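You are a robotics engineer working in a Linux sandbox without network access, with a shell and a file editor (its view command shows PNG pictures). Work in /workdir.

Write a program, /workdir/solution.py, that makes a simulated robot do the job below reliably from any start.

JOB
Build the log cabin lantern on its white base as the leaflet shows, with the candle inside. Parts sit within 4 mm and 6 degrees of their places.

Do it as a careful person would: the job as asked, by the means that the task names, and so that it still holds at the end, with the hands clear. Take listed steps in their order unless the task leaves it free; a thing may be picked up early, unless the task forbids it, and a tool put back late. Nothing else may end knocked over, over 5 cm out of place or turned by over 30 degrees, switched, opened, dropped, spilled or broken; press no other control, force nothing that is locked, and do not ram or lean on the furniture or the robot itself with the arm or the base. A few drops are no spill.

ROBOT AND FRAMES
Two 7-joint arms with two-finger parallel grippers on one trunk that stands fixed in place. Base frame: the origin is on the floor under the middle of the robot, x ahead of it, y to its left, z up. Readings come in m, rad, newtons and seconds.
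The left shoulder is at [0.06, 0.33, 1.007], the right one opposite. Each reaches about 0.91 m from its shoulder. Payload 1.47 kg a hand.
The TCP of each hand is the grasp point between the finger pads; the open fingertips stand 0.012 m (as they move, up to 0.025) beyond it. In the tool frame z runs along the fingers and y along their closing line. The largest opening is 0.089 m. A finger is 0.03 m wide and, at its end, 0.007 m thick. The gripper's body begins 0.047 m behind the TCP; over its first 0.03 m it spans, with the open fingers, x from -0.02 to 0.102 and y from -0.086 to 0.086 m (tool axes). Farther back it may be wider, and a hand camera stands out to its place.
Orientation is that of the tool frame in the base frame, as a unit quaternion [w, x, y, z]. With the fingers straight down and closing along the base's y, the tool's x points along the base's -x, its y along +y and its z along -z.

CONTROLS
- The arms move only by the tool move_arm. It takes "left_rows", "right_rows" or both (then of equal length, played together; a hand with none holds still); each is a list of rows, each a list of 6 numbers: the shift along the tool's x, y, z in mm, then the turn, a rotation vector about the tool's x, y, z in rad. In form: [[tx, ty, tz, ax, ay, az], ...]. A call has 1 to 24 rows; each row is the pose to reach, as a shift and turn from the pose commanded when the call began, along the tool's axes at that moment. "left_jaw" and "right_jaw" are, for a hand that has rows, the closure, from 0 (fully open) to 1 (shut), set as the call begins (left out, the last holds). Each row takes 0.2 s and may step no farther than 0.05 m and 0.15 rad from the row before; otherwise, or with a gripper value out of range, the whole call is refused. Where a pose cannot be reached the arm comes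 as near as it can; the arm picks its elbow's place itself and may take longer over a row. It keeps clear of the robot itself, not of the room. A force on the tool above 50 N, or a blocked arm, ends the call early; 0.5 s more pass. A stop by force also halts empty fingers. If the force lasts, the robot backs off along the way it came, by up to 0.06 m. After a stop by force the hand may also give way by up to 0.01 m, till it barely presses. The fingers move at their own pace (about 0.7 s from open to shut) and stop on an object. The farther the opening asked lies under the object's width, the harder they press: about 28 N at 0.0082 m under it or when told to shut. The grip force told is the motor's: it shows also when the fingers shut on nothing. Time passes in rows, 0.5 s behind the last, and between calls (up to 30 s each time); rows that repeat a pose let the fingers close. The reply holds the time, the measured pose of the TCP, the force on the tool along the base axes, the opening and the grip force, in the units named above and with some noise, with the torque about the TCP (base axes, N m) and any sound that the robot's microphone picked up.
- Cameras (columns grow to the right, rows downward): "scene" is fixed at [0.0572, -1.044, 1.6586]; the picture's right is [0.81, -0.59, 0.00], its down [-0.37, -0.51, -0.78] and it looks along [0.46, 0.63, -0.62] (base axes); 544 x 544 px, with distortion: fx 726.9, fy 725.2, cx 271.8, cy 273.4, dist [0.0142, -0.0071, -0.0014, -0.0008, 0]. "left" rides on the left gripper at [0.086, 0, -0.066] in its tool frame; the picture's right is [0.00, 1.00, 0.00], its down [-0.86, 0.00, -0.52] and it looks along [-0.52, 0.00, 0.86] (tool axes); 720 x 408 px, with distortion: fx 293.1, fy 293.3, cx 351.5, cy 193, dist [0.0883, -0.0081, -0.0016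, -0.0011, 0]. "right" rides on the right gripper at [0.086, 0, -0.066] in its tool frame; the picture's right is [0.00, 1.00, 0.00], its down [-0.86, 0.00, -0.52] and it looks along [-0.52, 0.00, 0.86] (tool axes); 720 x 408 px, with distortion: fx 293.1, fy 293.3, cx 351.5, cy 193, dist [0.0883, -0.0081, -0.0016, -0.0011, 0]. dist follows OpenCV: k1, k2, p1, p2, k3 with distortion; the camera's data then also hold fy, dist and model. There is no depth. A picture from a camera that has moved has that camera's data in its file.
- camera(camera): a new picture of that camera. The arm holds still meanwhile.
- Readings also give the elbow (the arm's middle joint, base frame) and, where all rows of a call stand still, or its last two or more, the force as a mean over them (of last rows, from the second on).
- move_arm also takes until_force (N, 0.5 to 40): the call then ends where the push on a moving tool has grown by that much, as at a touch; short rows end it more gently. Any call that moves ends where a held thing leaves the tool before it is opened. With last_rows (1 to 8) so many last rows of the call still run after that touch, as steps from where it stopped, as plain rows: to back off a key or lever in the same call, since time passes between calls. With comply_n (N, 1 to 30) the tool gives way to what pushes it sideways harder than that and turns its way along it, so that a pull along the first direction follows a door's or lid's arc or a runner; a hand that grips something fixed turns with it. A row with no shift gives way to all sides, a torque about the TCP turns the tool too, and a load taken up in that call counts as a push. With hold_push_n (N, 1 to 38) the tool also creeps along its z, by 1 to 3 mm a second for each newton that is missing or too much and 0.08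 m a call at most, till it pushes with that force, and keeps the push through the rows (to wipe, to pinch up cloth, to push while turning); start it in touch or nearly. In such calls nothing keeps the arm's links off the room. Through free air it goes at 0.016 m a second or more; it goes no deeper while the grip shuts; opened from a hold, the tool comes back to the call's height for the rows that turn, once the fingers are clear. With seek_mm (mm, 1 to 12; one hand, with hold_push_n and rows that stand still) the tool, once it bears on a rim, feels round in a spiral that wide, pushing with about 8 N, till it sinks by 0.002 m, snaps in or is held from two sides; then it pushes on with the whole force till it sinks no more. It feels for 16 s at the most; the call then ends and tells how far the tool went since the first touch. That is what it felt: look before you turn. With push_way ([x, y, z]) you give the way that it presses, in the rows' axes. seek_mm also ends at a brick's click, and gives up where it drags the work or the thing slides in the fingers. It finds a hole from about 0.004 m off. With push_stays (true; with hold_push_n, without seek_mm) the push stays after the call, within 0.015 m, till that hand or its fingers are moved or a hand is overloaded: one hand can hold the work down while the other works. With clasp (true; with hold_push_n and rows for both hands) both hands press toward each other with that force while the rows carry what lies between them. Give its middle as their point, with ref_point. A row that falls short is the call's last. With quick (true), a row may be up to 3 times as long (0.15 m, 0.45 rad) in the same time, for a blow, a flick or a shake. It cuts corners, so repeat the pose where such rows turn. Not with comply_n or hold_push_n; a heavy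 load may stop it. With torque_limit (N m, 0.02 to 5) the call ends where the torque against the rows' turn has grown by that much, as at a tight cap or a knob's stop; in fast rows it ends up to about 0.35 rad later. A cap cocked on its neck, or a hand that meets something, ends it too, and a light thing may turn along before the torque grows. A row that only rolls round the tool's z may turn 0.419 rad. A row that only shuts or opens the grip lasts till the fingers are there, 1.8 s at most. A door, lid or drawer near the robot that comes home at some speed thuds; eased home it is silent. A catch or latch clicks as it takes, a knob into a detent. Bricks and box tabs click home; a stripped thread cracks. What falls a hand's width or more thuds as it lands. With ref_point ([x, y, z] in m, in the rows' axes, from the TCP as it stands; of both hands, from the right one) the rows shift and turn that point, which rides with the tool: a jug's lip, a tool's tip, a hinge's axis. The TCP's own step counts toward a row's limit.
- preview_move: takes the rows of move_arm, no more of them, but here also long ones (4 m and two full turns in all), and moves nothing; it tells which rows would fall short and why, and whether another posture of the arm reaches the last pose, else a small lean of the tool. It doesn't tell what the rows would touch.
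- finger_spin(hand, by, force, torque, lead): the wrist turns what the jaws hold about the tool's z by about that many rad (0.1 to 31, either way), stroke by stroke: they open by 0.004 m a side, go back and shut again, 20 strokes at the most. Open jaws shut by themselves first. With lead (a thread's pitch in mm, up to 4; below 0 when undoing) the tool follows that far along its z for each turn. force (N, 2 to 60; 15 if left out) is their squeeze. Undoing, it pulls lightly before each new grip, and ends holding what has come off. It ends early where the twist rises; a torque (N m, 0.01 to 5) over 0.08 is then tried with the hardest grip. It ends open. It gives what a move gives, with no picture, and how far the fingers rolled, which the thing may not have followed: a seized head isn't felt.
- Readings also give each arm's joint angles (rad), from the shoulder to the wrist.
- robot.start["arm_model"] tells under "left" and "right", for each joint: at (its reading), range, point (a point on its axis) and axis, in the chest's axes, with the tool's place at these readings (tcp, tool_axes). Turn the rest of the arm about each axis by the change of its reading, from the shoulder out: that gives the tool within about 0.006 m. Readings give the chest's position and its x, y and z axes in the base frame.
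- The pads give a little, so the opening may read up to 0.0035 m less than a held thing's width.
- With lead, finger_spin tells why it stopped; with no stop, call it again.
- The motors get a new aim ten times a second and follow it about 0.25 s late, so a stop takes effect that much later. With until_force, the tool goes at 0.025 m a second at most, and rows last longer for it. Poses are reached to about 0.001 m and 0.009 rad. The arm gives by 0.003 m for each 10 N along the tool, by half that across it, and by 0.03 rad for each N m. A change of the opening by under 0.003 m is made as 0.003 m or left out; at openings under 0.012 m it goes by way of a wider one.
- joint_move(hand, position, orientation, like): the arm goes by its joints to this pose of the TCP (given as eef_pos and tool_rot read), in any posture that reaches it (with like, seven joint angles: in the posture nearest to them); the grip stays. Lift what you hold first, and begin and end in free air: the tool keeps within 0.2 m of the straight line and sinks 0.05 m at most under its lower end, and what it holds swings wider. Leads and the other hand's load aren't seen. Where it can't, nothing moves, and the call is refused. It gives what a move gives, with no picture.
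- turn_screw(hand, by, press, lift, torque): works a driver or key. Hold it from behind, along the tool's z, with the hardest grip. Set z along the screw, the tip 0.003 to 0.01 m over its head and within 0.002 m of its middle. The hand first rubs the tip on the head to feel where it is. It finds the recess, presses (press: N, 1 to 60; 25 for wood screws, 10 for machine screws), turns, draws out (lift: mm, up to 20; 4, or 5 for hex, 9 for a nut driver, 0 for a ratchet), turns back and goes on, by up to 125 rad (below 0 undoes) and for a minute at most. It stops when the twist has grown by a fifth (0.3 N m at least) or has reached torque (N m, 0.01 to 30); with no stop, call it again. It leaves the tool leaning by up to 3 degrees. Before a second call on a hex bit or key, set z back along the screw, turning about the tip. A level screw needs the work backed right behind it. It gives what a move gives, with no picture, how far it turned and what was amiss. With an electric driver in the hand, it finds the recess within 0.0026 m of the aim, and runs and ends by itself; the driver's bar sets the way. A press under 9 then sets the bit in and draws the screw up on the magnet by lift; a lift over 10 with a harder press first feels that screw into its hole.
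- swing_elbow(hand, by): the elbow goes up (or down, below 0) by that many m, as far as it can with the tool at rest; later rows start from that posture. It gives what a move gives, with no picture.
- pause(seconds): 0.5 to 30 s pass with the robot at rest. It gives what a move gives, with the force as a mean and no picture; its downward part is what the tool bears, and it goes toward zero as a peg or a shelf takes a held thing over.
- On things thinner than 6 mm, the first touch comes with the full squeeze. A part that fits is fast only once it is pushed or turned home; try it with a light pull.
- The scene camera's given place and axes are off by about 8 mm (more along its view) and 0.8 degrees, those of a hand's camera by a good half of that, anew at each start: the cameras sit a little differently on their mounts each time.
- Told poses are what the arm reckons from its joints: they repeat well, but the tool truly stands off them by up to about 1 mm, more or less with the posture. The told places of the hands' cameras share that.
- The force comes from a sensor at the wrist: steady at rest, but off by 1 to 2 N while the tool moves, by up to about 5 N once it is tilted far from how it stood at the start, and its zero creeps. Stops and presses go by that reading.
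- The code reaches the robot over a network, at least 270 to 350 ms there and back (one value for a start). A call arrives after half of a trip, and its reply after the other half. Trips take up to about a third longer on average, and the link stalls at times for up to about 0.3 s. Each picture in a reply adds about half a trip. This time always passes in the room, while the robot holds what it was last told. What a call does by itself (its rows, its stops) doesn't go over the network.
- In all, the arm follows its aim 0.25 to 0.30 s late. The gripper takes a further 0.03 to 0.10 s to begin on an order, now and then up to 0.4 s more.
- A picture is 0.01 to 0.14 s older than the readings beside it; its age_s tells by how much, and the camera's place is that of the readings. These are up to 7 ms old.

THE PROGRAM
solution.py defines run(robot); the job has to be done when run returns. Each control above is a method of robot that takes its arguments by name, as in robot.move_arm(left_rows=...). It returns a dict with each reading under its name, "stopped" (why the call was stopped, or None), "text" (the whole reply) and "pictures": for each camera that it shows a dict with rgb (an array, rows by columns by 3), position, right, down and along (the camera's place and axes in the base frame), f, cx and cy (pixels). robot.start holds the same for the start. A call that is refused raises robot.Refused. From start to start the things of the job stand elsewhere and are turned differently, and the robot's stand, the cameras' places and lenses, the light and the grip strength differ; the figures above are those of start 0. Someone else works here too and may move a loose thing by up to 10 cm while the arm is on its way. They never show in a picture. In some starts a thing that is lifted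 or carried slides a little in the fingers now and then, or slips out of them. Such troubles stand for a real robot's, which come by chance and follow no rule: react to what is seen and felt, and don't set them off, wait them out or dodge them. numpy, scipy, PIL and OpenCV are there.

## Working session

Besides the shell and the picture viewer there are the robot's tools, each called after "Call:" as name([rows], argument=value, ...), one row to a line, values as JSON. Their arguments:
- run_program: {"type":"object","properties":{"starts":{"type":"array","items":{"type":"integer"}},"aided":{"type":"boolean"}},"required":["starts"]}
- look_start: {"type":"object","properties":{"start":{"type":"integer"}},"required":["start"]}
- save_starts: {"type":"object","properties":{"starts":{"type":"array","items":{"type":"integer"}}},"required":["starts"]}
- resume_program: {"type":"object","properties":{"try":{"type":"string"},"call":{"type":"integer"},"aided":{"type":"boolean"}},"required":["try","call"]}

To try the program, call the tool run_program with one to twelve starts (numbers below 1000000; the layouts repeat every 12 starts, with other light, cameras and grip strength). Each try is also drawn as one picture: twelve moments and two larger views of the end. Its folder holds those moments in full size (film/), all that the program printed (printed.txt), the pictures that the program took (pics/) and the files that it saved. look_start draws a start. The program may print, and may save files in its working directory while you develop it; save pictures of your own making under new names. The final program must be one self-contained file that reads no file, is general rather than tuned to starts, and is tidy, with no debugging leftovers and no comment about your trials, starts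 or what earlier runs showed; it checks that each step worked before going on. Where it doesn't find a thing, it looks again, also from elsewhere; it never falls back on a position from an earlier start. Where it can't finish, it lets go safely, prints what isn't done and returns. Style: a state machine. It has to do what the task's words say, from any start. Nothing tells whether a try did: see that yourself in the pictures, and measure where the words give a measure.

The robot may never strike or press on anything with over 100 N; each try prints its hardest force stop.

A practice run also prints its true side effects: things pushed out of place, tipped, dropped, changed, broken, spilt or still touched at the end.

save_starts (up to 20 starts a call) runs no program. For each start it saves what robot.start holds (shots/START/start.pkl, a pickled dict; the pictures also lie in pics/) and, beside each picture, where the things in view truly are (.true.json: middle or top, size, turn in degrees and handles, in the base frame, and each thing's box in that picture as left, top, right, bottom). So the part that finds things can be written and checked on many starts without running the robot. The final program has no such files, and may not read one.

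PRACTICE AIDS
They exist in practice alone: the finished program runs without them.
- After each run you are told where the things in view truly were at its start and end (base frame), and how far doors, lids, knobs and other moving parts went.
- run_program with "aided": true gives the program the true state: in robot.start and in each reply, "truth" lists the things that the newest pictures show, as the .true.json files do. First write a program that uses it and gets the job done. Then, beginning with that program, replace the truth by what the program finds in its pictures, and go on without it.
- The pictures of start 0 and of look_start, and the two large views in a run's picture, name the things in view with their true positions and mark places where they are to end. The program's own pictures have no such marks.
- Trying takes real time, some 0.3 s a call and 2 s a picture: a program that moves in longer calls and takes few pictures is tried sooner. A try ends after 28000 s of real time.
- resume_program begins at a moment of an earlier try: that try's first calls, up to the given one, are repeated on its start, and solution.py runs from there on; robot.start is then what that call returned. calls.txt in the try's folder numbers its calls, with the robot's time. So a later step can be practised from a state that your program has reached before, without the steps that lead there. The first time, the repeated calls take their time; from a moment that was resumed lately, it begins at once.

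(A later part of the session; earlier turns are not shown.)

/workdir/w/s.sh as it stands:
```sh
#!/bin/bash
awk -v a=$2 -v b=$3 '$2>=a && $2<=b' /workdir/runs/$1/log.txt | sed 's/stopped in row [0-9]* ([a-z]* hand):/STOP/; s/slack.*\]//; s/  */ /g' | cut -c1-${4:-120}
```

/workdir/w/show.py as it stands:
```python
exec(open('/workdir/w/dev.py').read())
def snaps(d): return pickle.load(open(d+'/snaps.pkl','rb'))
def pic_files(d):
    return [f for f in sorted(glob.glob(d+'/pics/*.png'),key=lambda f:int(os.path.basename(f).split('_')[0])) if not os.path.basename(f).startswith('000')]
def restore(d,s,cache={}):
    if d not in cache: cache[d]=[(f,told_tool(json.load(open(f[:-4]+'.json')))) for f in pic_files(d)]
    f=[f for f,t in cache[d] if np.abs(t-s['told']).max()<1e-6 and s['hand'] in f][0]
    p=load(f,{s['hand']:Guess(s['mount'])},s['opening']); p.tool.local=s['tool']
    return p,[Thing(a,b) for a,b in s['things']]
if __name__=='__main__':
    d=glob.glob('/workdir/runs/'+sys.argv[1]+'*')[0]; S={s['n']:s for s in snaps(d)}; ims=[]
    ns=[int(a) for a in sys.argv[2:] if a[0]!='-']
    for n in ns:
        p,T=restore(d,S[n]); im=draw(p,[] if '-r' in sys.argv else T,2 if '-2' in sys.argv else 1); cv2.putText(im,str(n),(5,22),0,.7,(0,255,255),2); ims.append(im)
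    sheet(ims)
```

Call:
run_program(starts=[24,27,29,30,33,34,35,25])

```text
start 24: the program ran to its end; ended at 1069 s after 488 calls; force stops 0; side effects: none; picture: runs/020_start24/film.png
truly, at the start (base frame, m): cabin base middle [0.71, -0.048, 0.755], turned -88.0 degrees; battery candle middle [0.553, 0.07, 0.758], turned -73.0 degrees; long dark log middle [0.65, 0.216, 0.751], turned -95.0 degrees; long dark log middle [0.792, 0.249, 0.751], turned -91.0 degrees; short log middle [0.579, -0.231, 0.751], turned -1.0 degrees; short log middle [0.583, -0.29, 0.751], turned -2.0 degrees; long pale log middle [0.534, 0.221, 0.751], turned -83.0 degrees; long pale log middle [0.702, 0.228, 0.751], turned -89.0 degrees; short log middle [0.594, -0.353, 0.751], turned 10.0 degrees; short log middle [0.584, -0.41, 0.751], turned -1.0 degrees; long pale log middle [0.589, 0.235, 0.751], turned -90.0 degrees; long pale log middle [0.747, 0.216, 0.751], turned -89.0 degrees; gable middle [0.643, 0.364, 0.773], turned 3.0 degrees; gable middle [0.766, -0.523, 0.773], turned 20.0 degrees; ridge beam middle [0.918, -0.34, 0.76], turned -83.0 degrees; roof board middle [0.542, -0.084, 0.751], turned -88.0 degrees
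truly, at the end (base frame, m): cabin base middle [0.71, -0.048, 0.755], turned -88.0 degrees; battery candle middle [0.709, -0.023, 0.774], turned -72.0 degrees; long dark log middle [0.759, -0.021, 0.767], turned -89.0 degrees; long dark log middle [0.659, -0.024, 0.767], turned -89.0 degrees; short log middle [0.707, 0.047, 0.778], turned 2.0 degrees; short log middle [0.711, -0.093, 0.778], turned 2.0 degrees; long pale log middle [0.759, -0.021, 0.789], turned -88.0 degrees; long pale log middle [0.658, -0.025, 0.81], turned -88.0 degrees; short log middle [0.711, -0.093, 0.8], turned 2.0 degrees; long pale log middle [0.758, -0.021, 0.81], turned -88.0 degrees; long pale log middle [0.659, -0.024, 0.789], turned -88.0 degrees; gable middle [0.707, 0.047, 0.844], turned 2.0 degrees; gable middle [0.711, -0.092, 0.844], turned 2.0 degrees; ridge beam middle [0.709, -0.023, 0.881], turned -88.0 degrees; roof board middle [0.757, -0.021, 0.857], turned -88.0 degrees; roof board middle [0.661, -0.024, 0.857], turned -88.0 degrees
The lantern is built.

start 27: the program ran to its end; ended at 988 s after 448 calls; force stops 0; side effects: none; picture: runs/020_start27/film.png
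truly, at the start (base frame, m): cabin base middle [0.712, -0.029, 0.755], turned -92.0 degrees; battery candle middle [0.564, 0.051, 0.758], turned -84.0 degrees; long dark log middle [0.643, 0.235, 0.751], turned -90.0 degrees; long dark log middle [0.807, 0.247, 0.751], turned -95.0 degrees; short log middle [0.6, -0.24, 0.751], turned 0.0 degrees; short log middle [0.591, -0.295, 0.751], turned -11.0 degrees; long pale log middle [0.547, 0.216, 0.751], turned -92.0 degrees; long pale log middle [0.7, 0.232, 0.751], turned -83.0 degrees; short log middle [0.582, -0.359, 0.751], turned -5.0 degrees; short log middle [0.597, -0.413, 0.751], turned -4.0 degrees; long pale log middle [0.589, 0.235, 0.751], turned -90.0 degrees; long pale log middle [0.751, 0.235, 0.751], turned -90.0 degrees; gable middle [0.585, 0.39, 0.773], turned 16.0 degrees; gable middle [0.858, -0.496, 0.773], turned -16.0 degrees; ridge beam middle [0.881, -0.338, 0.76], turned -81.0 degrees; roof board middle [0.556, -0.101, 0.751], turned -92.0 degrees
truly, at the end (base frame, m): cabin base middle [0.712, -0.029, 0.755], turned -92.0 degrees; battery candle middle [0.714, -0.004, 0.774], turned -86.0 degrees; long dark log middle [0.763, -0.007, 0.767], turned -92.0 degrees; long dark log middle [0.663, -0.003, 0.767], turned -92.0 degrees; short log middle [0.716, 0.066, 0.778], turned -2.0 degrees; short log middle [0.711, -0.075, 0.778], turned -2.0 degrees; long pale log middle [0.763, -0.006, 0.789], turned -92.0 degrees; long pale log middle [0.663, -0.002, 0.81], turned -92.0 degrees; short log middle [0.716, 0.066, 0.8], turned -3.0 degrees; short log middle [0.711, -0.074, 0.8], turned -2.0 degrees; long pale log middle [0.763, -0.007, 0.81], turned -92.0 degrees; long pale log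 middle [0.664, -0.002, 0.789], turned -92.0 degrees; gable middle [0.716, 0.066, 0.844], turned -3.0 degrees; gable middle [0.71, -0.074, 0.844], turned -2.0 degrees; ridge beam middle [0.713, -0.004, 0.881], turned -92.0 degrees; roof board middle [0.761, -0.006, 0.857], turned -92.0 degrees
The lantern is built.

start 29: the program ran to its end; ended at 1280 s after 574 calls; force stops 0; side effects: none; picture: runs/020_start29/film.png
truly, at the start (base frame, m): cabin base middle [0.716, -0.031, 0.755], turned -87.0 degrees; battery candle middle [0.586, 0.087, 0.758], turned -88.0 degrees; long dark log middle [0.646, 0.253, 0.751], turned -85.0 degrees; long dark log middle [0.816, 0.274, 0.751], turned -92.0 degrees; short log middle [0.6, -0.24, 0.751], turned 0.0 degrees; short log middle [0.575, -0.302, 0.751], turned 2.0 degrees; long pale log middle [0.532, 0.245, 0.751], turned -101.0 degrees; long pale log middle [0.697, 0.235, 0.751], turned -90.0 degrees; short log middle [0.606, -0.36, 0.751], turned -4.0 degrees; short log middle [0.606, -0.407, 0.751], turned -3.0 degrees; long pale log middle [0.593, 0.24, 0.751], turned -87.0 degrees; long pale log middle [0.745, 0.239, 0.751], turned -90.0 degrees; gable middle [0.603, 0.399, 0.773], turned -14.0 degrees; gable middle [0.763, -0.511, 0.773], turned -18.0 degrees; ridge beam middle [0.918, -0.303, 0.76], turned -56.0 degrees; roof board middle [0.559, -0.103, 0.751], turned -84.0 degrees
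truly, at the end (base frame, m): cabin base middle [0.716, -0.031, 0.755], turned -87.0 degrees; battery candle middle [0.715, -0.006, 0.774], turned -86.0 degrees; long dark log middle [0.766, -0.004, 0.767], turned -87.0 degrees; long dark log middle [0.666, -0.008, 0.767], turned -87.0 degrees; short log middle [0.713, 0.064, 0.778], turned 2.0 degrees; short log middle [0.719, -0.076, 0.778], turned 3.0 degrees; long pale log middle [0.532, 0.245, 0.751], turned -101.0 degrees; long pale log middle [0.767, -0.004, 0.789], turned -87.0 degrees; short log middle [0.716, -0.078, 0.806], turned 2.0 degrees; short log middle [0.714, 0.064, 0.8], turned 3.0 degrees; long pale log middle [0.593, 0.24, 0.751], turned -87.0 degrees; long pale log middle [0.667, -0.009, 0.789], turned -87.0 degrees; gable middle [0.603, 0.399, 0.773], turned -14.0 degrees; gable middle [0.763, -0.511, 0.773], turned -18.0 degrees; ridge beam middle [0.918, -0.303, 0.76], turned -56.0 degrees; roof board middle [0.559, -0.103, 0.751], turned -84.0 degrees
Stopped: the short log does not get to its seat
Not in place: short log, pale log, pale log, gable, gable, ridge, board, board, tree, tree, chimney

start 30: the program ran to its end; ended at 1136 s after 491 calls; force stops 0; side effects: none; picture: runs/020_start30/film.png
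truly, at the start (base frame, m): cabin base middle [0.738, -0.025, 0.755], turned -87.0 degrees; battery candle middle [0.581, 0.064, 0.758], turned -101.0 degrees; long dark log middle [0.64, 0.238, 0.751], turned -93.0 degrees; long dark log middle [0.815, 0.259, 0.751], turned -96.0 degrees; short log middle [0.6, -0.238, 0.751], turned 4.0 degrees; short log middle [0.609, -0.29, 0.751], turned 7.0 degrees; long pale log middle [0.513, 0.171, 0.751], turned -93.0 degrees; long pale log middle [0.707, 0.24, 0.751], turned -87.0 degrees; short log middle [0.612, -0.347, 0.751], turned -3.0 degrees; short log middle [0.61, -0.415, 0.751], turned 1.0 degrees; long pale log middle [0.584, 0.244, 0.751], turned -92.0 degrees; long pale log middle [0.754, 0.253, 0.751], turned -91.0 degrees; gable middle [0.631, 0.388, 0.773], turned -15.0 degrees; gable middle [0.737, -0.481, 0.773], turned 9.0 degrees; ridge beam middle [0.829, -0.323, 0.76], turned -93.0 degrees; roof board middle [0.555, -0.1, 0.751], turned -89.0 degrees
truly, at the end (base frame, m): cabin base middle [0.738, -0.025, 0.755], turned -87.0 degrees; battery candle middle [0.737, 0.0, 0.774], turned -99.0 degrees; long dark log middle [0.788, 0.003, 0.767], turned -87.0 degrees; long dark log middle [0.688, -0.002, 0.767], turned -87.0 degrees; short log middle [0.735, 0.071, 0.778], turned 3.0 degrees; short log middle [0.742, -0.069, 0.8], turned 3.0 degrees; long pale log middle [0.788, 0.003, 0.811], turned -86.0 degrees; long pale log middle [0.653, 0.256, 0.751], turned -86.0 degrees; short log middle [0.742, -0.069, 0.778], turned 3.0 degrees; short log middle [0.734, 0.071, 0.8], turned 3.0 degrees; long pale log middle [0.788, 0.004, 0.789], turned -87.0 degrees; long pale log middle [0.688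, -0.001, 0.789], turned -87.0 degrees; gable middle [0.631, 0.388, 0.773], turned -15.0 degrees; gable middle [0.737, -0.481, 0.773], turned 9.0 degrees; ridge beam middle [0.829, -0.323, 0.76], turned -93.0 degrees; roof board middle [0.555, -0.1, 0.751], turned -89.0 degrees
Stopped: the pale log does not get to its seat
Not in place: pale log, gable, gable, ridge, board, board, tree, tree, chimney

start 33: the program ran to its end; ended at 1149 s after 516 calls; force stops 0; side effects: none; picture: runs/020_start33/film.png
truly, at the start (base frame, m): cabin base middle [0.716, -0.047, 0.755], turned -91.0 degrees; battery candle middle [0.528, 0.092, 0.758], turned -77.0 degrees; long dark log middle [0.645, 0.228, 0.751], turned -93.0 degrees; long dark log middle [0.897, 0.22, 0.751], turned -85.0 degrees; short log middle [0.617, -0.24, 0.751], turned 4.0 degrees; short log middle [0.59, -0.301, 0.751], turned -2.0 degrees; long pale log middle [0.519, 0.258, 0.751], turned -96.0 degrees; long pale log middle [0.697, 0.235, 0.751], turned -90.0 degrees; short log middle [0.59, -0.353, 0.751], turned -4.0 degrees; short log middle [0.611, -0.407, 0.751], turned 2.0 degrees; long pale log middle [0.586, 0.256, 0.751], turned -85.0 degrees; long pale log middle [0.792, 0.222, 0.751], turned -72.0 degrees; gable middle [0.596, 0.418, 0.773], turned 22.0 degrees; gable middle [0.788, -0.5, 0.773], turned -26.0 degrees; ridge beam middle [0.86, -0.292, 0.76], turned -90.0 degrees; roof board middle [0.57, -0.054, 0.751], turned -89.0 degrees
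truly, at the end (base frame, m): cabin base middle [0.716, -0.047, 0.755], turned -91.0 degrees; long dark log middle [0.766, -0.022, 0.767], turned -91.0 degrees; long dark log middle [0.666, -0.021, 0.767], turned -91.0 degrees; short log middle [0.716, -0.092, 0.778], turned 0.0 degrees; long pale log middle [0.766, -0.022, 0.81], turned -91.0 degrees; long pale log middle [0.667, -0.021, 0.789], turned -91.0 degrees; short log middle [0.715, -0.091, 0.8], turned 0.0 degrees; long pale log middle [0.767, -0.021, 0.789], turned -91.0 degrees; long pale log middle [0.666, -0.021, 0.81], turned -91.0 degrees; gable middle [0.718, 0.049, 0.844], turned -1.0 degrees; gable middle [0.715, -0.091, 0.844], turned -1.0 degrees; ridge beam middle [0.717, -0.021, 0.881], turned -91.0 degrees; roof board middle [0.669, -0.021, 0.857], turned -91.0 degrees; roof board middle [0.765, -0.021, 0.857], turned -91.0 degrees; chimney middle [0.716, -0.021, 0.905], turned -112.0 degrees; fir tree middle [0.666, -0.161, 0.797], turned -84.0 degrees
The lantern is built.

start 34: the program ran to its end; ended at 1250 s after 568 calls; force stops 0; side effects: none; picture: runs/020_start34/film.png
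truly, at the start (base frame, m): cabin base middle [0.707, -0.03, 0.755], turned -90.0 degrees; battery candle middle [0.521, 0.09, 0.758], turned -88.0 degrees; long dark log middle [0.657, 0.231, 0.751], turned -89.0 degrees; long dark log middle [0.803, 0.232, 0.751], turned -84.0 degrees; short log middle [0.606, -0.229, 0.751], turned -8.0 degrees; short log middle [0.59, -0.286, 0.751], turned -5.0 degrees; long pale log middle [0.538, 0.226, 0.751], turned -96.0 degrees; long pale log middle [0.697, 0.235, 0.751], turned -90.0 degrees; short log middle [0.602, -0.364, 0.751], turned -2.0 degrees; short log middle [0.603, -0.412, 0.751], turned -2.0 degrees; long pale log middle [0.59, 0.238, 0.751], turned -89.0 degrees; long pale log middle [0.751, 0.235, 0.751], turned -90.0 degrees; gable middle [0.598, 0.402, 0.773], turned -23.0 degrees; gable middle [0.749, -0.511, 0.773], turned 11.0 degrees; ridge beam middle [0.877, -0.289, 0.76], turned -67.0 degrees; roof board middle [0.557, -0.082, 0.751], turned -91.0 degrees
truly, at the end (base frame, m): cabin base middle [0.707, -0.03, 0.755], turned -90.0 degrees; battery candle middle [0.707, -0.005, 0.774], turned -88.0 degrees; long dark log middle [0.757, -0.005, 0.767], turned -90.0 degrees; long dark log middle [0.657, -0.004, 0.767], turned -90.0 degrees; short log middle [0.706, 0.065, 0.778], turned 0.0 degrees; short log middle [0.708, -0.075, 0.778], turned 0.0 degrees; long pale log middle [0.759, -0.006, 0.81], turned -90.0 degrees; long pale log middle [0.758, -0.006, 0.789], turned -90.0 degrees; short log middle [0.708, -0.075, 0.8], turned 0.0 degrees; long pale log middle [0.659, -0.006, 0.81], turned -90.0 degrees; long pale log middle [0.657, -0.005, 0.789], turned -90.0 degrees; gable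 middle [0.708, 0.064, 0.844], turned 1.0 degrees; gable middle [0.709, -0.075, 0.844], turned 1.0 degrees; ridge beam middle [0.708, -0.005, 0.881], turned -89.0 degrees; roof board middle [0.66, -0.006, 0.857], turned -89.0 degrees; roof board middle [0.757, -0.005, 0.857], turned -89.0 degrees
The lantern is built.

start 35: the program ran to its end; ended at 1004 s after 461 calls; force stops 0; side effects: none; picture: runs/020_start35/film.png
truly, at the start (base frame, m): cabin base middle [0.712, -0.053, 0.755], turned -89.0 degrees; battery candle middle [0.563, 0.076, 0.758], turned -105.0 degrees; long dark log middle [0.648, 0.263, 0.751], turned -94.0 degrees; long dark log middle [0.828, 0.234, 0.751], turned -75.0 degrees; short log middle [0.6, -0.234, 0.751], turned 1.0 degrees; short log middle [0.586, -0.288, 0.751], turned 10.0 degrees; long pale log middle [0.531, 0.224, 0.751], turned -82.0 degrees; long pale log middle [0.707, 0.24, 0.751], turned -87.0 degrees; short log middle [0.604, -0.348, 0.751], turned 4.0 degrees; short log middle [0.58, -0.398, 0.751], turned 5.0 degrees; long pale log middle [0.6, 0.239, 0.751], turned -90.0 degrees; long pale log middle [0.751, 0.235, 0.751], turned -90.0 degrees; gable middle [0.63, 0.399, 0.773], turned -6.0 degrees; gable middle [0.749, -0.506, 0.773], turned -16.0 degrees; ridge beam middle [0.854, -0.337, 0.76], turned -88.0 degrees; roof board middle [0.544, -0.078, 0.751], turned -88.0 degrees
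truly, at the end (base frame, m): cabin base middle [0.712, -0.053, 0.755], turned -89.0 degrees; battery candle middle [0.712, -0.028, 0.774], turned -104.0 degrees; long dark log middle [0.662, -0.029, 0.767], turned -89.0 degrees; long dark log middle [0.762, -0.027, 0.767], turned -89.0 degrees; short log middle [0.711, 0.042, 0.778], turned 1.0 degrees; short log middle [0.713, -0.098, 0.778], turned 1.0 degrees; long pale log middle [0.763, -0.027, 0.81], turned -89.0 degrees; long pale log middle [0.663, -0.03, 0.81], turned -89.0 degrees; short log middle [0.711, 0.042, 0.8], turned 2.0 degrees; short log middle [0.714, -0.098, 0.8], turned 2.0 degrees; long pale log middle [0.762, -0.027, 0.789], turned -89.0 degrees; long pale log middle [0.662, -0.029, 0.789], turned -89.0 degrees; gable middle [0.712, 0.042, 0.844], turned 1.0 degrees; gable middle [0.715, -0.098, 0.844], turned 1.0 degrees; ridge beam middle [0.713, -0.028, 0.881], turned -88.0 degrees; roof board middle [0.762, -0.028, 0.857], turned -89.0 degrees
The lantern is built.

start 25: the program ran to its end; ended at 1087 s after 481 calls; force stops 0; side effects: none; picture: runs/020_start25/film.png
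truly, at the start (base frame, m): cabin base middle [0.712, -0.046, 0.755], turned -88.0 degrees; battery candle middle [0.528, 0.075, 0.758], turned -75.0 degrees; long dark log middle [0.637, 0.249, 0.751], turned -86.0 degrees; long dark log middle [0.81, 0.249, 0.751], turned -88.0 degrees; short log middle [0.592, -0.239, 0.751], turned -6.0 degrees; short log middle [0.579, -0.299, 0.751], turned 5.0 degrees; long pale log middle [0.539, 0.228, 0.751], turned -97.0 degrees; long pale log middle [0.697, 0.219, 0.751], turned -86.0 degrees; short log middle [0.589, -0.354, 0.751], turned 1.0 degrees; short log middle [0.595, -0.401, 0.751], turned -4.0 degrees; long pale log middle [0.589, 0.235, 0.751], turned -90.0 degrees; long pale log middle [0.75, 0.236, 0.751], turned -94.0 degrees; gable middle [0.642, 0.386, 0.773], turned 0.0 degrees; gable middle [0.803, -0.509, 0.773], turned -20.0 degrees; ridge beam middle [0.886, -0.344, 0.76], turned -106.0 degrees; roof board middle [0.548, -0.078, 0.751], turned -93.0 degrees
truly, at the end (base frame, m): cabin base middle [0.712, -0.046, 0.755], turned -88.0 degrees; battery candle middle [0.71, -0.022, 0.774], turned -80.0 degrees; long dark log middle [0.761, -0.02, 0.767], turned -88.0 degrees; long dark log middle [0.661, -0.023, 0.767], turned -88.0 degrees; short log middle [0.709, 0.048, 0.778], turned 2.0 degrees; short log middle [0.708, 0.049, 0.8], turned 2.0 degrees; long pale log middle [0.76, -0.019, 0.81], turned -87.0 degrees; long pale log middle [0.661, -0.023, 0.789], turned -88.0 degrees; long pale log middle [0.661, -0.023, 0.81], turned -87.0 degrees; long pale log middle [0.761, -0.019, 0.789], turned -88.0 degrees; gable middle [0.708, 0.049, 0.844], turned 2.0 degrees; gable middle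 [0.714, -0.092, 0.844], turned 2.0 degrees; ridge beam middle [0.711, -0.022, 0.881], turned -88.0 degrees; roof board middle [0.759, -0.02, 0.857], turned -87.0 degrees; roof board middle [0.663, -0.023, 0.857], turned -87.0 degrees; chimney middle [0.711, -0.021, 0.905], turned -100.0 degrees
The lantern is built.
```

```bash
cd /workdir; cat w/sum.py; python3 w/sum.py 020_start29 -q | cut -c1-170 | head -90
```

```text
import sys,glob,re,os
import numpy as np
for d in sorted(sum([glob.glob('/workdir/runs/'+a+'*') for a in sys.argv[1:] if a[0]!='-'],[])):
    if not os.path.exists(d+'/log.txt'): continue
    L=open(d+'/log.txt').read().split('\n'); print('==',os.path.basename(d),L[-2][:9],open(d+'/printed.txt').read().strip().replace('\n',' | ')[-200:])
    worst=0; wi=0; H=[]; low=0; plan=''; said=''; g=0; state=''
    for l in L:
        b=l[8:].strip(); out=None
        if b.startswith('plan'): plan=l; 
        if b.startswith('see'):
            e=float(re.search(r' e([\d.]+)',b)[1]); m=np.array(re.search(r'moved \[(.*?)\]',b)[1].split(),float)
            if e<0.45 or np.abs(m[:3]).max()>3 or np.abs(m[3:]).max()>3 or 'LOST' in b: out=re.sub(r'slack \[.*?\]','',l)
        elif b.startswith('seated'):
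            m=np.array(re.search(r'\[(.*?)\]',b)[1].split(),float); worst=max(worst,np.linalg.norm(m[:3]))
            if np.linalg.norm(m[:3])>2.2: out=l
        elif b in('DROPPED','PUT_BACK') or b.startswith(('route None','REFUSED')) or (b.startswith('survey') and '[]' not in b): out=l[:120]
        elif b.startswith('gather') and '[]' not in b and g: out=l.replace('array','')
        elif b.startswith(('move','join')):
            if re.search('hud|eard|ound',b) or (re.search('stopped',b) and state not in('LOWER','PUT_BACK')) or re.search('reach|short',b): out=l[:60]+l[60:][-110:]
        if b.startswith('height'): H.append(b[7:])
        if b.startswith('insp'):
            a=float(b.split()[-1]); wi=max(wi,a)
            if 'BAD' in b or a>2.8 or '-i' in sys.argv: out=l
        if b.startswith(('Trace','BASE','CHAOS','HAND_')): out=l
        if b.startswith('lose') and state!='DROPPED': out=l
        if b.startswith('survey'): g=1
        if b.isupper() and ' ' not in b:
            if H and (len(H)>1+('ridge' in plan and 'final' in plan) or abs(float(H[-1]))>2): print('      heights',*H,l[:9],plan[16:26])
            H=[]; state=b
        if out:
            if plan!=said and '-q' not in sys.argv: print(' ',re.sub(' +',' ',plan)[:140]); said=plan
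            print('   ',re.sub(' +',' ',out)[:190])
    print('   worst seat %.1f inspected %.1f'%(worst,wi))
== 020_start29 1279 573  Stopped: the short log does not get to its seat | Not in place: short log, pale log, pale log, gable, gable, ridge, board, board, tree, tree, chi
     226 104 move r 6 [ 601.3 -358.3 807.1] F [0.6 0.7 0.4] w0.0 stopped in row 6 (right hand): the held thing left the tool; the commanded pose is now the
     226 104 DROPPED
     234 109 REFUSED joint_move it found no way there; nothing moved
     239 111 gather upright [('short log', ([ 608.5, -341.7, 750.9]), ([ 0., -0., 1.]), 'e0.64 c0.80')]
     258 120 see short log e0.36 c0.67 s0.91 moved [-0. -0.3 0.1 0. 0.1 -0.1] 
     262 122 see short log e0.44 c0.67 s0.91 moved [-0.3 -0.4 0.2 -0.3 0.8 -0.2] 
      heights 5.7 5.7 5.7 5.6 5.4  290 132  short log 
     290 133 see short log e0.37 c0.65 s0.91 moved [-0.1 -0.2 0.1 0.5 0.2 -0.1] 
     293 135 see short log e0.42 c0.66 s0.91 moved [-0. -0.3 0.3 0.2 0. -0. ] 
      heights 5.5 5.5 5.5 5.4 5.1  321 145  short log 
     321 145 PUT_BACK
     324 147 see short log e0.29 c0.72 s0.91 moved [-0.2 -0.3 0.1 0.3 0.3 -0.3] 
      heights 5.8 5.9 5.8 5.6 5.7  382 171  short log 
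      heights 5.2 5.4 5.3 5.4 5.6  413 184  short log 
      heights 5.6 5.5 5.5 5.4 5.3  444 197  short log 
     444 197 PUT_BACK
     604 275 see short log e0.90 c0.53 s0.78 moved [ 0.1 -0.2 3.6 0.5 -1.9 -0.2] 
     631 290 see short log e0.44 c0.44 s0.76 moved [ 2.1 -0.5 -4.6 0.2 -2. 0.4] 
     642 296 see short log e0.72 c0.36 s0.91 moved [-1.3 -1.3 6.1 -3.7 -0.1 -0.1] 
     642 296 lose short log [716.2 -76.3 794.9]
     676 310 gather piled [('short log', ([716.2, -75.6, 805.7]), ([ 0. , -0.1, 1. ]), 'e0.57 c0.56')]
     697 319 see short log e0.27 c0.48 s0.91 moved [-0.1 -0.3 0.1 0.6 -0. -0.1] 
     700 321 see short log e0.43 c0.45 s0.91 moved [-0.2 -0.5 -0.1 0.7 0.3 -0.3] 
      heights 6.4 6.2 6.1 6.0 6.1  728 331  short log 
     728 332 see short log e0.28 c0.45 s0.91 moved [-0.1 -0.3 0.1 0.6 0. -0.2] 
     732 334 see short log e0.39 c0.44 s0.91 moved [-0.1 -0.3 0. 0.8 0.1 -0.1] 
      heights 6.2 6.1 6.0 6.0 5.8  760 344  short log 
     760 344 PUT_BACK
     761 346 see short log e0.40 c0.47 s0.94 moved [ 0.7 -0.5 -1.9 1.2 -2.5 -0.5] 
     776 352 see short log e0.66 c0.43 s1.00 moved [ 0.8 0.7 0.1 3.6 -1.1 -0. ] 
     785 357 see short log e0.44 c0.49 s0.89 moved [ 0.3 0.2 0.2 -1. 0.4 -0. ] 
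      heights 5.5 5.5 5.3 5.4 5.6  817 369  short log 
     817 370 see short log e0.38 c0.46 s0.89 moved [ 0.3 0.2 0.5 -0.5 -0. -0. ] 
      heights 5.7 5.5 5.6 5.6 5.6  849 382  short log 
     849 383 see short log e0.41 c0.48 s0.89 moved [ 0.3 0.2 0.6 -0.4 -0. -0. ] 
      heights 5.4 5.3 5.3 5.5 5.4  880 395  short log 
     880 395 PUT_BACK
     881 397 see short log e0.37 c0.47 s0.89 moved [ 0.3 0.2 0.7 -0.5 -0.1 -0.1] 
     891 401 see short log e0.51 c0.44 s1.00 moved [-0. -1.6 0.6 -5.2 -0.8 -0.3] 
     912 411 see short log e0.33 c0.48 s0.78 moved [ 0.2 -0.1 -0.7 0.4 0.1 0.6] 
     915 413 see short log e0.42 c0.42 s0.79 moved [ 0.2 -0.4 -0.3 0.8 -1.5 0.2] 
      heights 5.9 6.1 5.6 5.6 5.5  943 423  short log 
     943 424 see short log e0.30 c0.44 s0.78 moved [-0. -0. -0.2 0.2 -0. 0.3] 
     947 426 see short log e0.43 c0.43 s0.78 moved [-0. -0.2 0.3 0.8 0.3 0.4] 
      heights 5.5 5.4 5.4 5.5 5.4  975 436  short log 
     975 437 see short log e0.35 c0.47 s0.78 moved [ 0.1 -0.1 -0.2 0.2 0.1 0.3] 
     978 439 see short log e0.40 c0.42 s0.78 moved [ 0. -0.1 0.3 0.3 0.3 0.3] 
      heights 5.3 5.3 5.2 5.3 5.6 1006 449  short log 
    1006 449 PUT_BACK
    1007 451 see short log e0.25 c0.42 s0.78 moved [ 0.2 0.1 -0.4 0.2 0.7 0.4] 
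    1018 455 see short log e0.59 c0.40 s0.99 moved [-0.4 2.5 1.1 4. -0.4 0.1] 
    1036 464 see short log e0.25 c0.48 s0.74 moved [ 0.1 -0. -0.2 0.2 0.1 -0.1] 
    1036 464 PUT_BACK
    1038 466 see short log e0.27 c0.46 s0.74 moved [ 0.1 -0.1 -0.1 0.2 0.2 -0.3] 
    1066 479 see short log e0.42 c0.45 s0.70 moved [ 1.7 0.4 -2.7 -0.6 0.1 0.1] 
      heights 2.0 1.9 2.0 1085 486  short log 
    1089 490 see short log e0.69 c0.41 s0.76 moved [-1.8 0.2 7.9 0.6 1.5 -0.3] 
    1089 490 lose short log [716.1 -73.3 797.1]
    1122 505 gather piled [('short log', ([716.2, -73. , 805.9]), ([0. , 0.1, 1. ]), 'e0.65 c0.56')]
    1146 515 see short log e0.42 c0.35 s0.72 moved [ 2.9 -0.1 -7. -1.1 -4. -0.2] 
    1158 522 see short log e0.69 c0.37 s0.78 moved [-1.3 0.4 4. -0.8 -2.4 -0. ] 
    1158 522 lose short log [716.7 -73.3 793. ]
    1190 536 gather piled [('short log', ([716.2, -73.4, 805.8]), ([ 0. , -0.1, 1. ]), 'e0.59 c0.56')]
    1215 547 see short log e0.38 c0.51 s0.71 moved [ 1.6 0.7 -2. 0. 0.3 0.3] 
      heights 2.6 2.8 2.9 1234 554  short log 
    1239 558 see short log e0.75 c0.38 s0.77 moved [-1.6 -0.7 4.5 0.4 -1.7 -0.3] 
    1239 558 lose short log [716.3 -76.1 793.5]
    1271 572 gather piled [('short log', ([715.9, -76.8, 805.9]), ([ 0. , -0.4, 0.9]), 'e0.66 c0.55')]
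   worst seat 1.4 inspected 1.4
```

```bash
cd /workdir; w/s.sh 020_start29 98 122 170 | grep -v join; python3 w/show.py 020_start29 111 115 120 122 -2
```

```text
 214 98 see short log e0.91 c0.84 s0.99 moved [ 0.3 -0.6 0.1 0.1 0. -0.2] 
 214 98 seated short log [ 0.1 0.1 0.1 0.1 0. -0.3]
 214 98 CHOOSE
 214 98 plan short log [ 605.2 -359.5 739.9] final [717.5 -75.3 767.1] right z [ 2. -0. -10.] [ 2. 0. -10.] w 22.8 at [-3.1 -0. 28.5] cost 0.1 cpu 0.1
 214 98 APPROACH
 218 101 see short log e0.92 c0.86 s1.00 moved [0.1 0.2 0. 0. 0. 0. ] 
 218 101 GRASP
 222 102 move r 13 [ 601.9 -358.4 768. ] F [0.6 0.6 0.5] w31.6 
 224 103 move r 1 [ 602. -358.6 768.2] F [0.7 0.7 0.4] w22.6 
 224 103 CARRY
 226 104 move r 6 [ 601.3 -358.3 807.1] F [0.6 0.7 0.4] w0.0 STOP the held thing left the tool; the commanded pose is now the
 226 104 DROPPED
 226 104 lose short log [ 604.5 -359. 778.8]
 226 104 SEARCH
 230 106 move r 1 [ 520.5 -383.4 964.1] F [0.2 2. 1. ] w88.9 
 239 110 move r 13 [ 444.4 -428.6 901.4] F [0.1 2.1 1.6] w88.9 
 239 111 gather piled []
 239 111 gather upright [('short log', array([ 608.5, -341.7, 750.9]), array([ 0., -0., 1.]), 'e0.64 c0.80')]
 239 111 CHOOSE
 239 111 plan short log [ 608.5 -341.7 740.1] final [718. -74.8 767.1] right z [ 2. -0. -10.] [ 2. 0. -10.] w 22.8 at [-3.1 -0. 28.5] cost 0.1 cpu 0.1
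 239 111 APPROACH
 243 112 move r 1 [ 444.8 -428.3 901.6] F [-0.3 2.2 2.1] w32.4 
 248 115 see short log e0.56 c0.70 s1.00 moved [-0.3 -0.5 0. -0. 0. -0. ] 
 248 115 GRASP
 252 116 move r 13 [ 603.7 -341.3 767.7] F [0.1 0.4 0.1] w32.0 
 253 117 move r 1 [ 603.9 -341.4 768. ] F [0.5 0.7 0.2] w21.8 
 253 117 CARRY
 255 118 move r 6 [ 604.3 -341.9 807.9] F [ 0.5 0.9 -0.2] w21.8 
 258 119 LINE_UP
 258 120 see short log e0.36 c0.67 s0.91 moved [-0. -0.3 0.1 0. 0.1 -0.1] 
 262 121 move r 8 [712.9 -74.5 812. ] F [0.4 0.7 0. ] w21.8 
 262 122 see short log e0.44 c0.67 s0.91 moved [-0.3 -0.4 0.2 -0.3 0.8 -0.2] 
 262 122 LOWER
```

View /workdir/w/a.png

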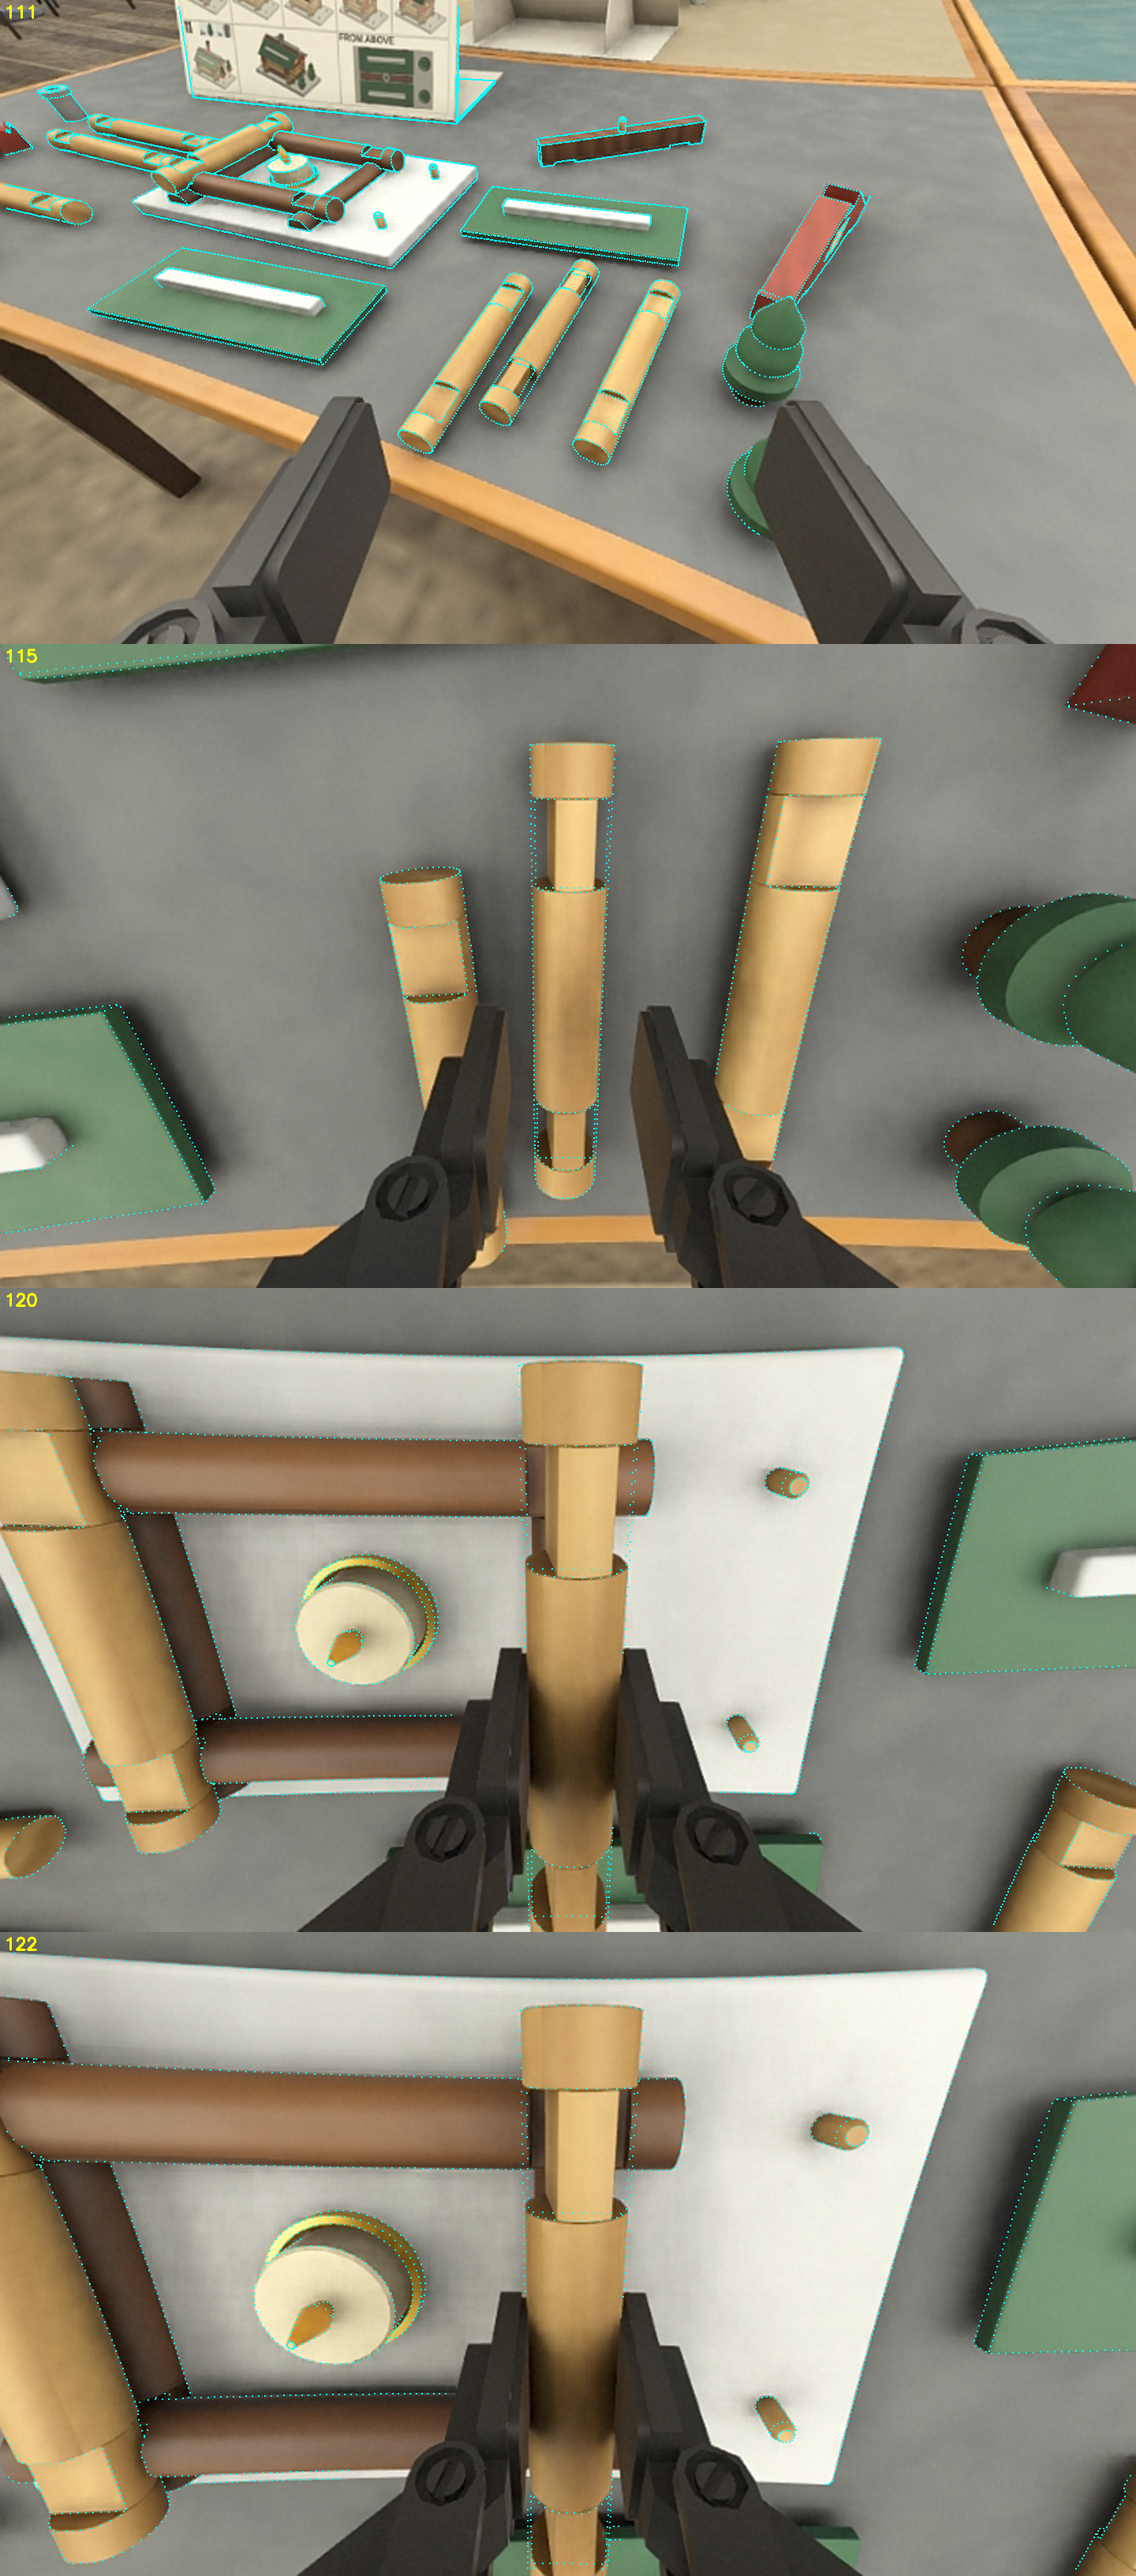

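```bash
cd /workdir; python3 w/sum.py 020_start30 -q | cut -c1-150 | head -70
```

```text
== 020_start30 1135 490  Stopped: the pale log does not get to its seat | Not in place: pale log, gable, gable, ridge, board, board, tree, tree, chimn
     0 0 REFUSED joint_move it found no way there; nothing moved
     317 143 see pale log e0.12 c0.71 s0.66 moved [-17.5 -53. -0. 0. 0.1 -4.7] 
     317 143 lose pale log [654.1 255.4 739.1]
     332 150 gather piled [('pale log', ([651. , 257.2, 751.2]), ([ 0. , -0.1, 1. ]), 'e0.71 c0.85')]
      heights 4.6 4.4 4.3 4.4 4.2  383 171  pale log [
      heights 4.2 4.3 4.2 4.3 4.4  415 184  pale log [
     415 184 PUT_BACK
     428 191 see pale log e0.71 c0.85 s1.00 moved [-0.4 1.4 -0.4 4.9 0.5 -0.2] 
     573 257 move l 10 [510.9 196. 771.7] F [ 0.6 -0.5 2.2] w31.8 stopped in row 10 (left hand): the force on the tool changed by as much as was asked
     599 270 see pale log e0.61 c0.84 s0.96 moved [ 1.8 0.3 0.1 3.2 -0.3 0.2] 
      heights 4.2 4.1 4.2 4.1 4.3  644 288  pale log [
      heights 4.4 4.1 4.4 4.3 4.1  677 301  pale log [
      heights 3.8 3.7 3.6 3.8 3.9  710 314  pale log [
     710 314 PUT_BACK
      heights 4.8 5.1 4.8 5.0 4.9  774 342  pale log [
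      heights 4.7 4.7 4.5 4.8 4.7  807 355  pale log [
      heights 4.6 4.7 4.5 4.7 4.6  839 368  pale log [
     839 368 PUT_BACK
      heights 4.5 4.6 4.7 4.2 4.5  909 398  pale log [
      heights 4.4 4.1 3.9 3.9 4.2  942 411  pale log [
      heights 6.9 6.7 7.0 7.0 6.7  976 426  pale log [
     976 426 PUT_BACK
      heights 4.7 4.8 5.0 4.7 4.9 1049 455  pale log [
      heights 5.2 5.1 5.0 5.0 5.0 1081 468  pale log [
      heights 4.7 4.6 4.7 4.7 4.7 1112 481  pale log [
    1112 481 PUT_BACK
   worst seat 1.3 inspected 1.8
```

```bash
cd /workdir; python3 w/sum.py 020_start24 020_start25 020_start27 020_start33 020_start34 020_start35 -q | cut -c1-150 | head -120
```

```text
== 020_start24 1069 488  The lantern is built.
      heights 5.4 1.1  553 257  gable [643
     642 297 see ridge e0.56 c0.58 s0.49 moved [ 1.2 2. -3. 3.6 -1.4 -0.4] 
      heights -2.8  649 300  ridge [ 91
     652 303 see ridge e0.64 c0.64 s0.47 moved [ 1. -1.5 -4. 0. -2.1 0. ] 
     652 303 lose ridge [ 718.3 -579.6 736. ]
     661 308 gather upright [('ridge', ([ 705. , -560.6, 759.6]), ([ 0., -0., 1.]), 'e0.62 c0.78')]
      heights 11.3 7.3 -0.3 -2.2  705 328  ridge [ 70
     733 340 insp ok short log [-0.4 3. 0.8 1.6 -0.1 0.3] e0.35 c0.32 s0.35 abs 2.9
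     800 372 see board e0.88 c0.45 s1.00 moved [-1. 9.6 -2.6 -0. 0.6 4. ] 
     865 404 insp BAD board [ 0. 0.9 -0.8 -0.6 -0.8 0.2] e0.50 c0.35 s0.35 abs 1.3
     913 422 route None gaps 13.2 40.0 cpu 0.4 [-0.4 0.6 0.7 1.9 1.8 0.5 2.6] [ 0.2 0.8 0.8 2.2 -2.5 1.7 2.6]
   worst seat 1.1 inspected 2.9
== 020_start25 1087 481  The lantern is built.
     142 65 move l 6 [805.6 272.9 812.2] F [ 0. 0.1 -0.4] w0.0 stopped in row 6 (left hand): the held thing left the tool; the commanded pose is now t
     142 65 DROPPED
     161 72 gather upright [('dark log', ([811.9, 252.1, 750.8]), ([-0., 0., 1.]), 'e0.76 c0.88')]
     225 99 route None gaps 40.0 16.0 cpu 3.8 [ 1.9 0.3 -2.3 2.2 0.3 1.2 -0.5] [-0.8 0.6 1. 2.2 -1.2 0.6 1.2]
     225 99 route None gaps 40.0 16.0 cpu 4.6 [ 1.9 0.3 -2.3 2.2 0.3 1.2 -0.5] [-0.8 0.6 1. 2.2 -1.2 0.6 1.2]
     225 99 route None gaps 40.0 16.0 cpu 3.7 [ 1.9 0.3 -2.3 2.2 0.3 1.2 -0.5] [-1.1 0.7 1.2 2.3 -1.3 0.5 0.8]
     225 99 route None gaps 40.0 16.0 cpu 4.2 [ 1.9 0.3 -2.3 2.2 0.3 1.2 -0.5] [-1.1 0.7 1.2 2.3 -1.3 0.5 0.8]
     225 99 route None gaps 40.0 16.0 cpu 4.1 [ 1.9 0.3 -2.3 2.2 0.3 1.2 -0.5] [-1.2 0.7 1.1 2.2 -1.2 0.5 0.8]
     225 99 route None gaps 40.0 16.0 cpu 4.0 [ 1.9 0.3 -2.3 2.2 0.3 1.2 -0.5] [-1.2 0.7 1.1 2.2 -1.2 0.5 0.8]
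     714 314 see ridge e0.57 c0.81 s0.77 moved [-5.3 0.3 0.1 0.8 -0.2 -0.7] 
     822 365 lose tree [ 519.2 -474.5 740. ]
     822 365 see board e0.87 c0.71 s0.90 moved [ 0.5 0.5 0.8 1.5 -0.1 -0. ] LOST tree
     840 374 gather piled [('tree', ([ 519.7, -474. , 780.3]), ([-0., 0., 1.]), 'e0.74 c0.79')]
      heights 9.8 -0.3 1052 468  tree [ 519
   worst seat 1.0 inspected 1.5
== 020_start27  988 448  The lantern is built.
     167 74 BASE [1.5 0.5 0.6 0. 0. 0.1]
      heights -2.8  652 297  ridge [ 88
     655 300 see ridge e0.77 c0.75 s0.55 moved [ 2.4 -3.3 0. -3.8 0.6 -0.2] 
     664 304 see ridge e0.77 c0.81 s0.78 moved [ 0.1 0.6 -1.1 3.4 0.1 -0.1] 
   worst seat 1.2 inspected 1.6
== 020_start33 1148 515  The lantern is built.
     288 133 join r 0 [588.4 227.3 839.1] F [ 1.4 -0.4 0.7] w0.0 stopped (right hand): the held thing left the tool; the commanded pose is now the mea
     288 133 DROPPED
     300 138 REFUSED joint_move it found no way there; nothing moved
     315 142 gather upright [('pale log', ([592.3, 240.9, 750.7]), ([0., 0., 1.]), 'e0.76 c0.91')]
      heights 1.7 1.5  520 237  pale log [
     702 320 see ridge e0.78 c0.81 s0.77 moved [-3.6 -0.6 0.2 0. 0. 0.3] 
     726 332 see ridge e0.53 c0.76 s0.59 moved [ 4.7 0.2 -0.5 0.2 -5. 0.3] 
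      heights 7.9 2.3 2.2 2.2  750 341  ridge [ 78
     753 344 see ridge e0.70 c0.81 s0.75 moved [-4.1 0.1 1.2 0.3 2.1 -0.6] 
     753 344 lose ridge [717.4 -17.5 862.7]
     797 361 gather piled [('ridge', ([717.2, -18.1, 885.2]), ([0., 0., 1.]), 'e0.79 c0.77')]
     831 375 see ridge e0.57 c0.73 s0.71 moved [ 1.8 -0.2 -2.4 -0.4 -4.7 0.2] 
      heights -0.8 -2.7  843 380  ridge [717
   worst seat 1.2 inspected 1.6
== 020_start34 1250 568  The lantern is built.
      heights 5.7 0.6  548 254  gable [599
      heights 5.9 0.8  587 272  gable [ 75
     673 314 see ridge e0.64 c0.74 s0.62 moved [ 3.5 0.6 0.3 0.4 -4.6 0.1] 
     693 325 see ridge e0.72 c0.78 s0.76 moved [-2.4 0.6 0. 0.6 3.4 -0.1] 
     693 325 lose ridge [708.1 -3.7 861.7]
     706 330 route None gaps 40.0 40.0 cpu 3.0 [-0.9 0.9 1.2 1.9 0.8 0.5 -1.7] [ 1.4 1. -1. 2.5 0.1 -1.3 0.8]
     706 330 route None gaps 40.0 40.0 cpu 3.4 [-0.9 0.9 1.2 1.9 0.8 0.5 -1.7] [ 1.4 1. -1. 2.5 0.1 -1.3 0.8]
     732 338 gather piled [('ridge', ([707.3, -4.3, 885.3]), ([-0., -0., 1.]), 'e0.80 c0.76')]
      heights 2.3 1.0 1.0  776 355  ridge [707
     804 368 insp BAD ridge [ 1.1 -0.6 2.5 -0.6 -1.7 0. ] e0.72 c0.77 s1.86 abs 2.5
      heights 1.9 1.9 1.8 1.9  850 387  ridge [708
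     878 400 insp BAD ridge [ 1.2 -0.1 2.4 -0.7 -1.8 0.2] e0.72 c0.78 s1.87 abs 2.6
      heights 9.6 1.5 1.9  920 418  ridge [710
     997 454 lose tree [ 548.2 -520.6 739.9]
     997 454 see board e0.92 c0.73 s1.00 moved [ 0.1 -0.5 1.1 -1. 0.6 -0.1] LOST tree
    1015 463 gather piled [('tree', ([ 547. , -520.8, 780.8]), ([0., 0., 1.]), 'e0.77 c0.78')]
   worst seat 2.0 inspected 2.6
== 020_start35 1003 461  The lantern is built.
      heights 6.2 0.8  573 266  gable [ 75
      heights 1.7 -1.3 -1.4  668 309  ridge [ 77
     742 345 lose tree [ 548. -497.7 739.7]
     742 345 see board e0.88 c0.71 s0.88 moved [-0.5 -0.2 0.7 -1.2 0.2 -0. ] LOST tree
     762 354 gather piled [('tree', ([ 548.4, -497.6, 780. ]), ([0., 0., 1.]), 'e0.75 c0.78')]
   worst seat 1.5 inspected 1.7
```

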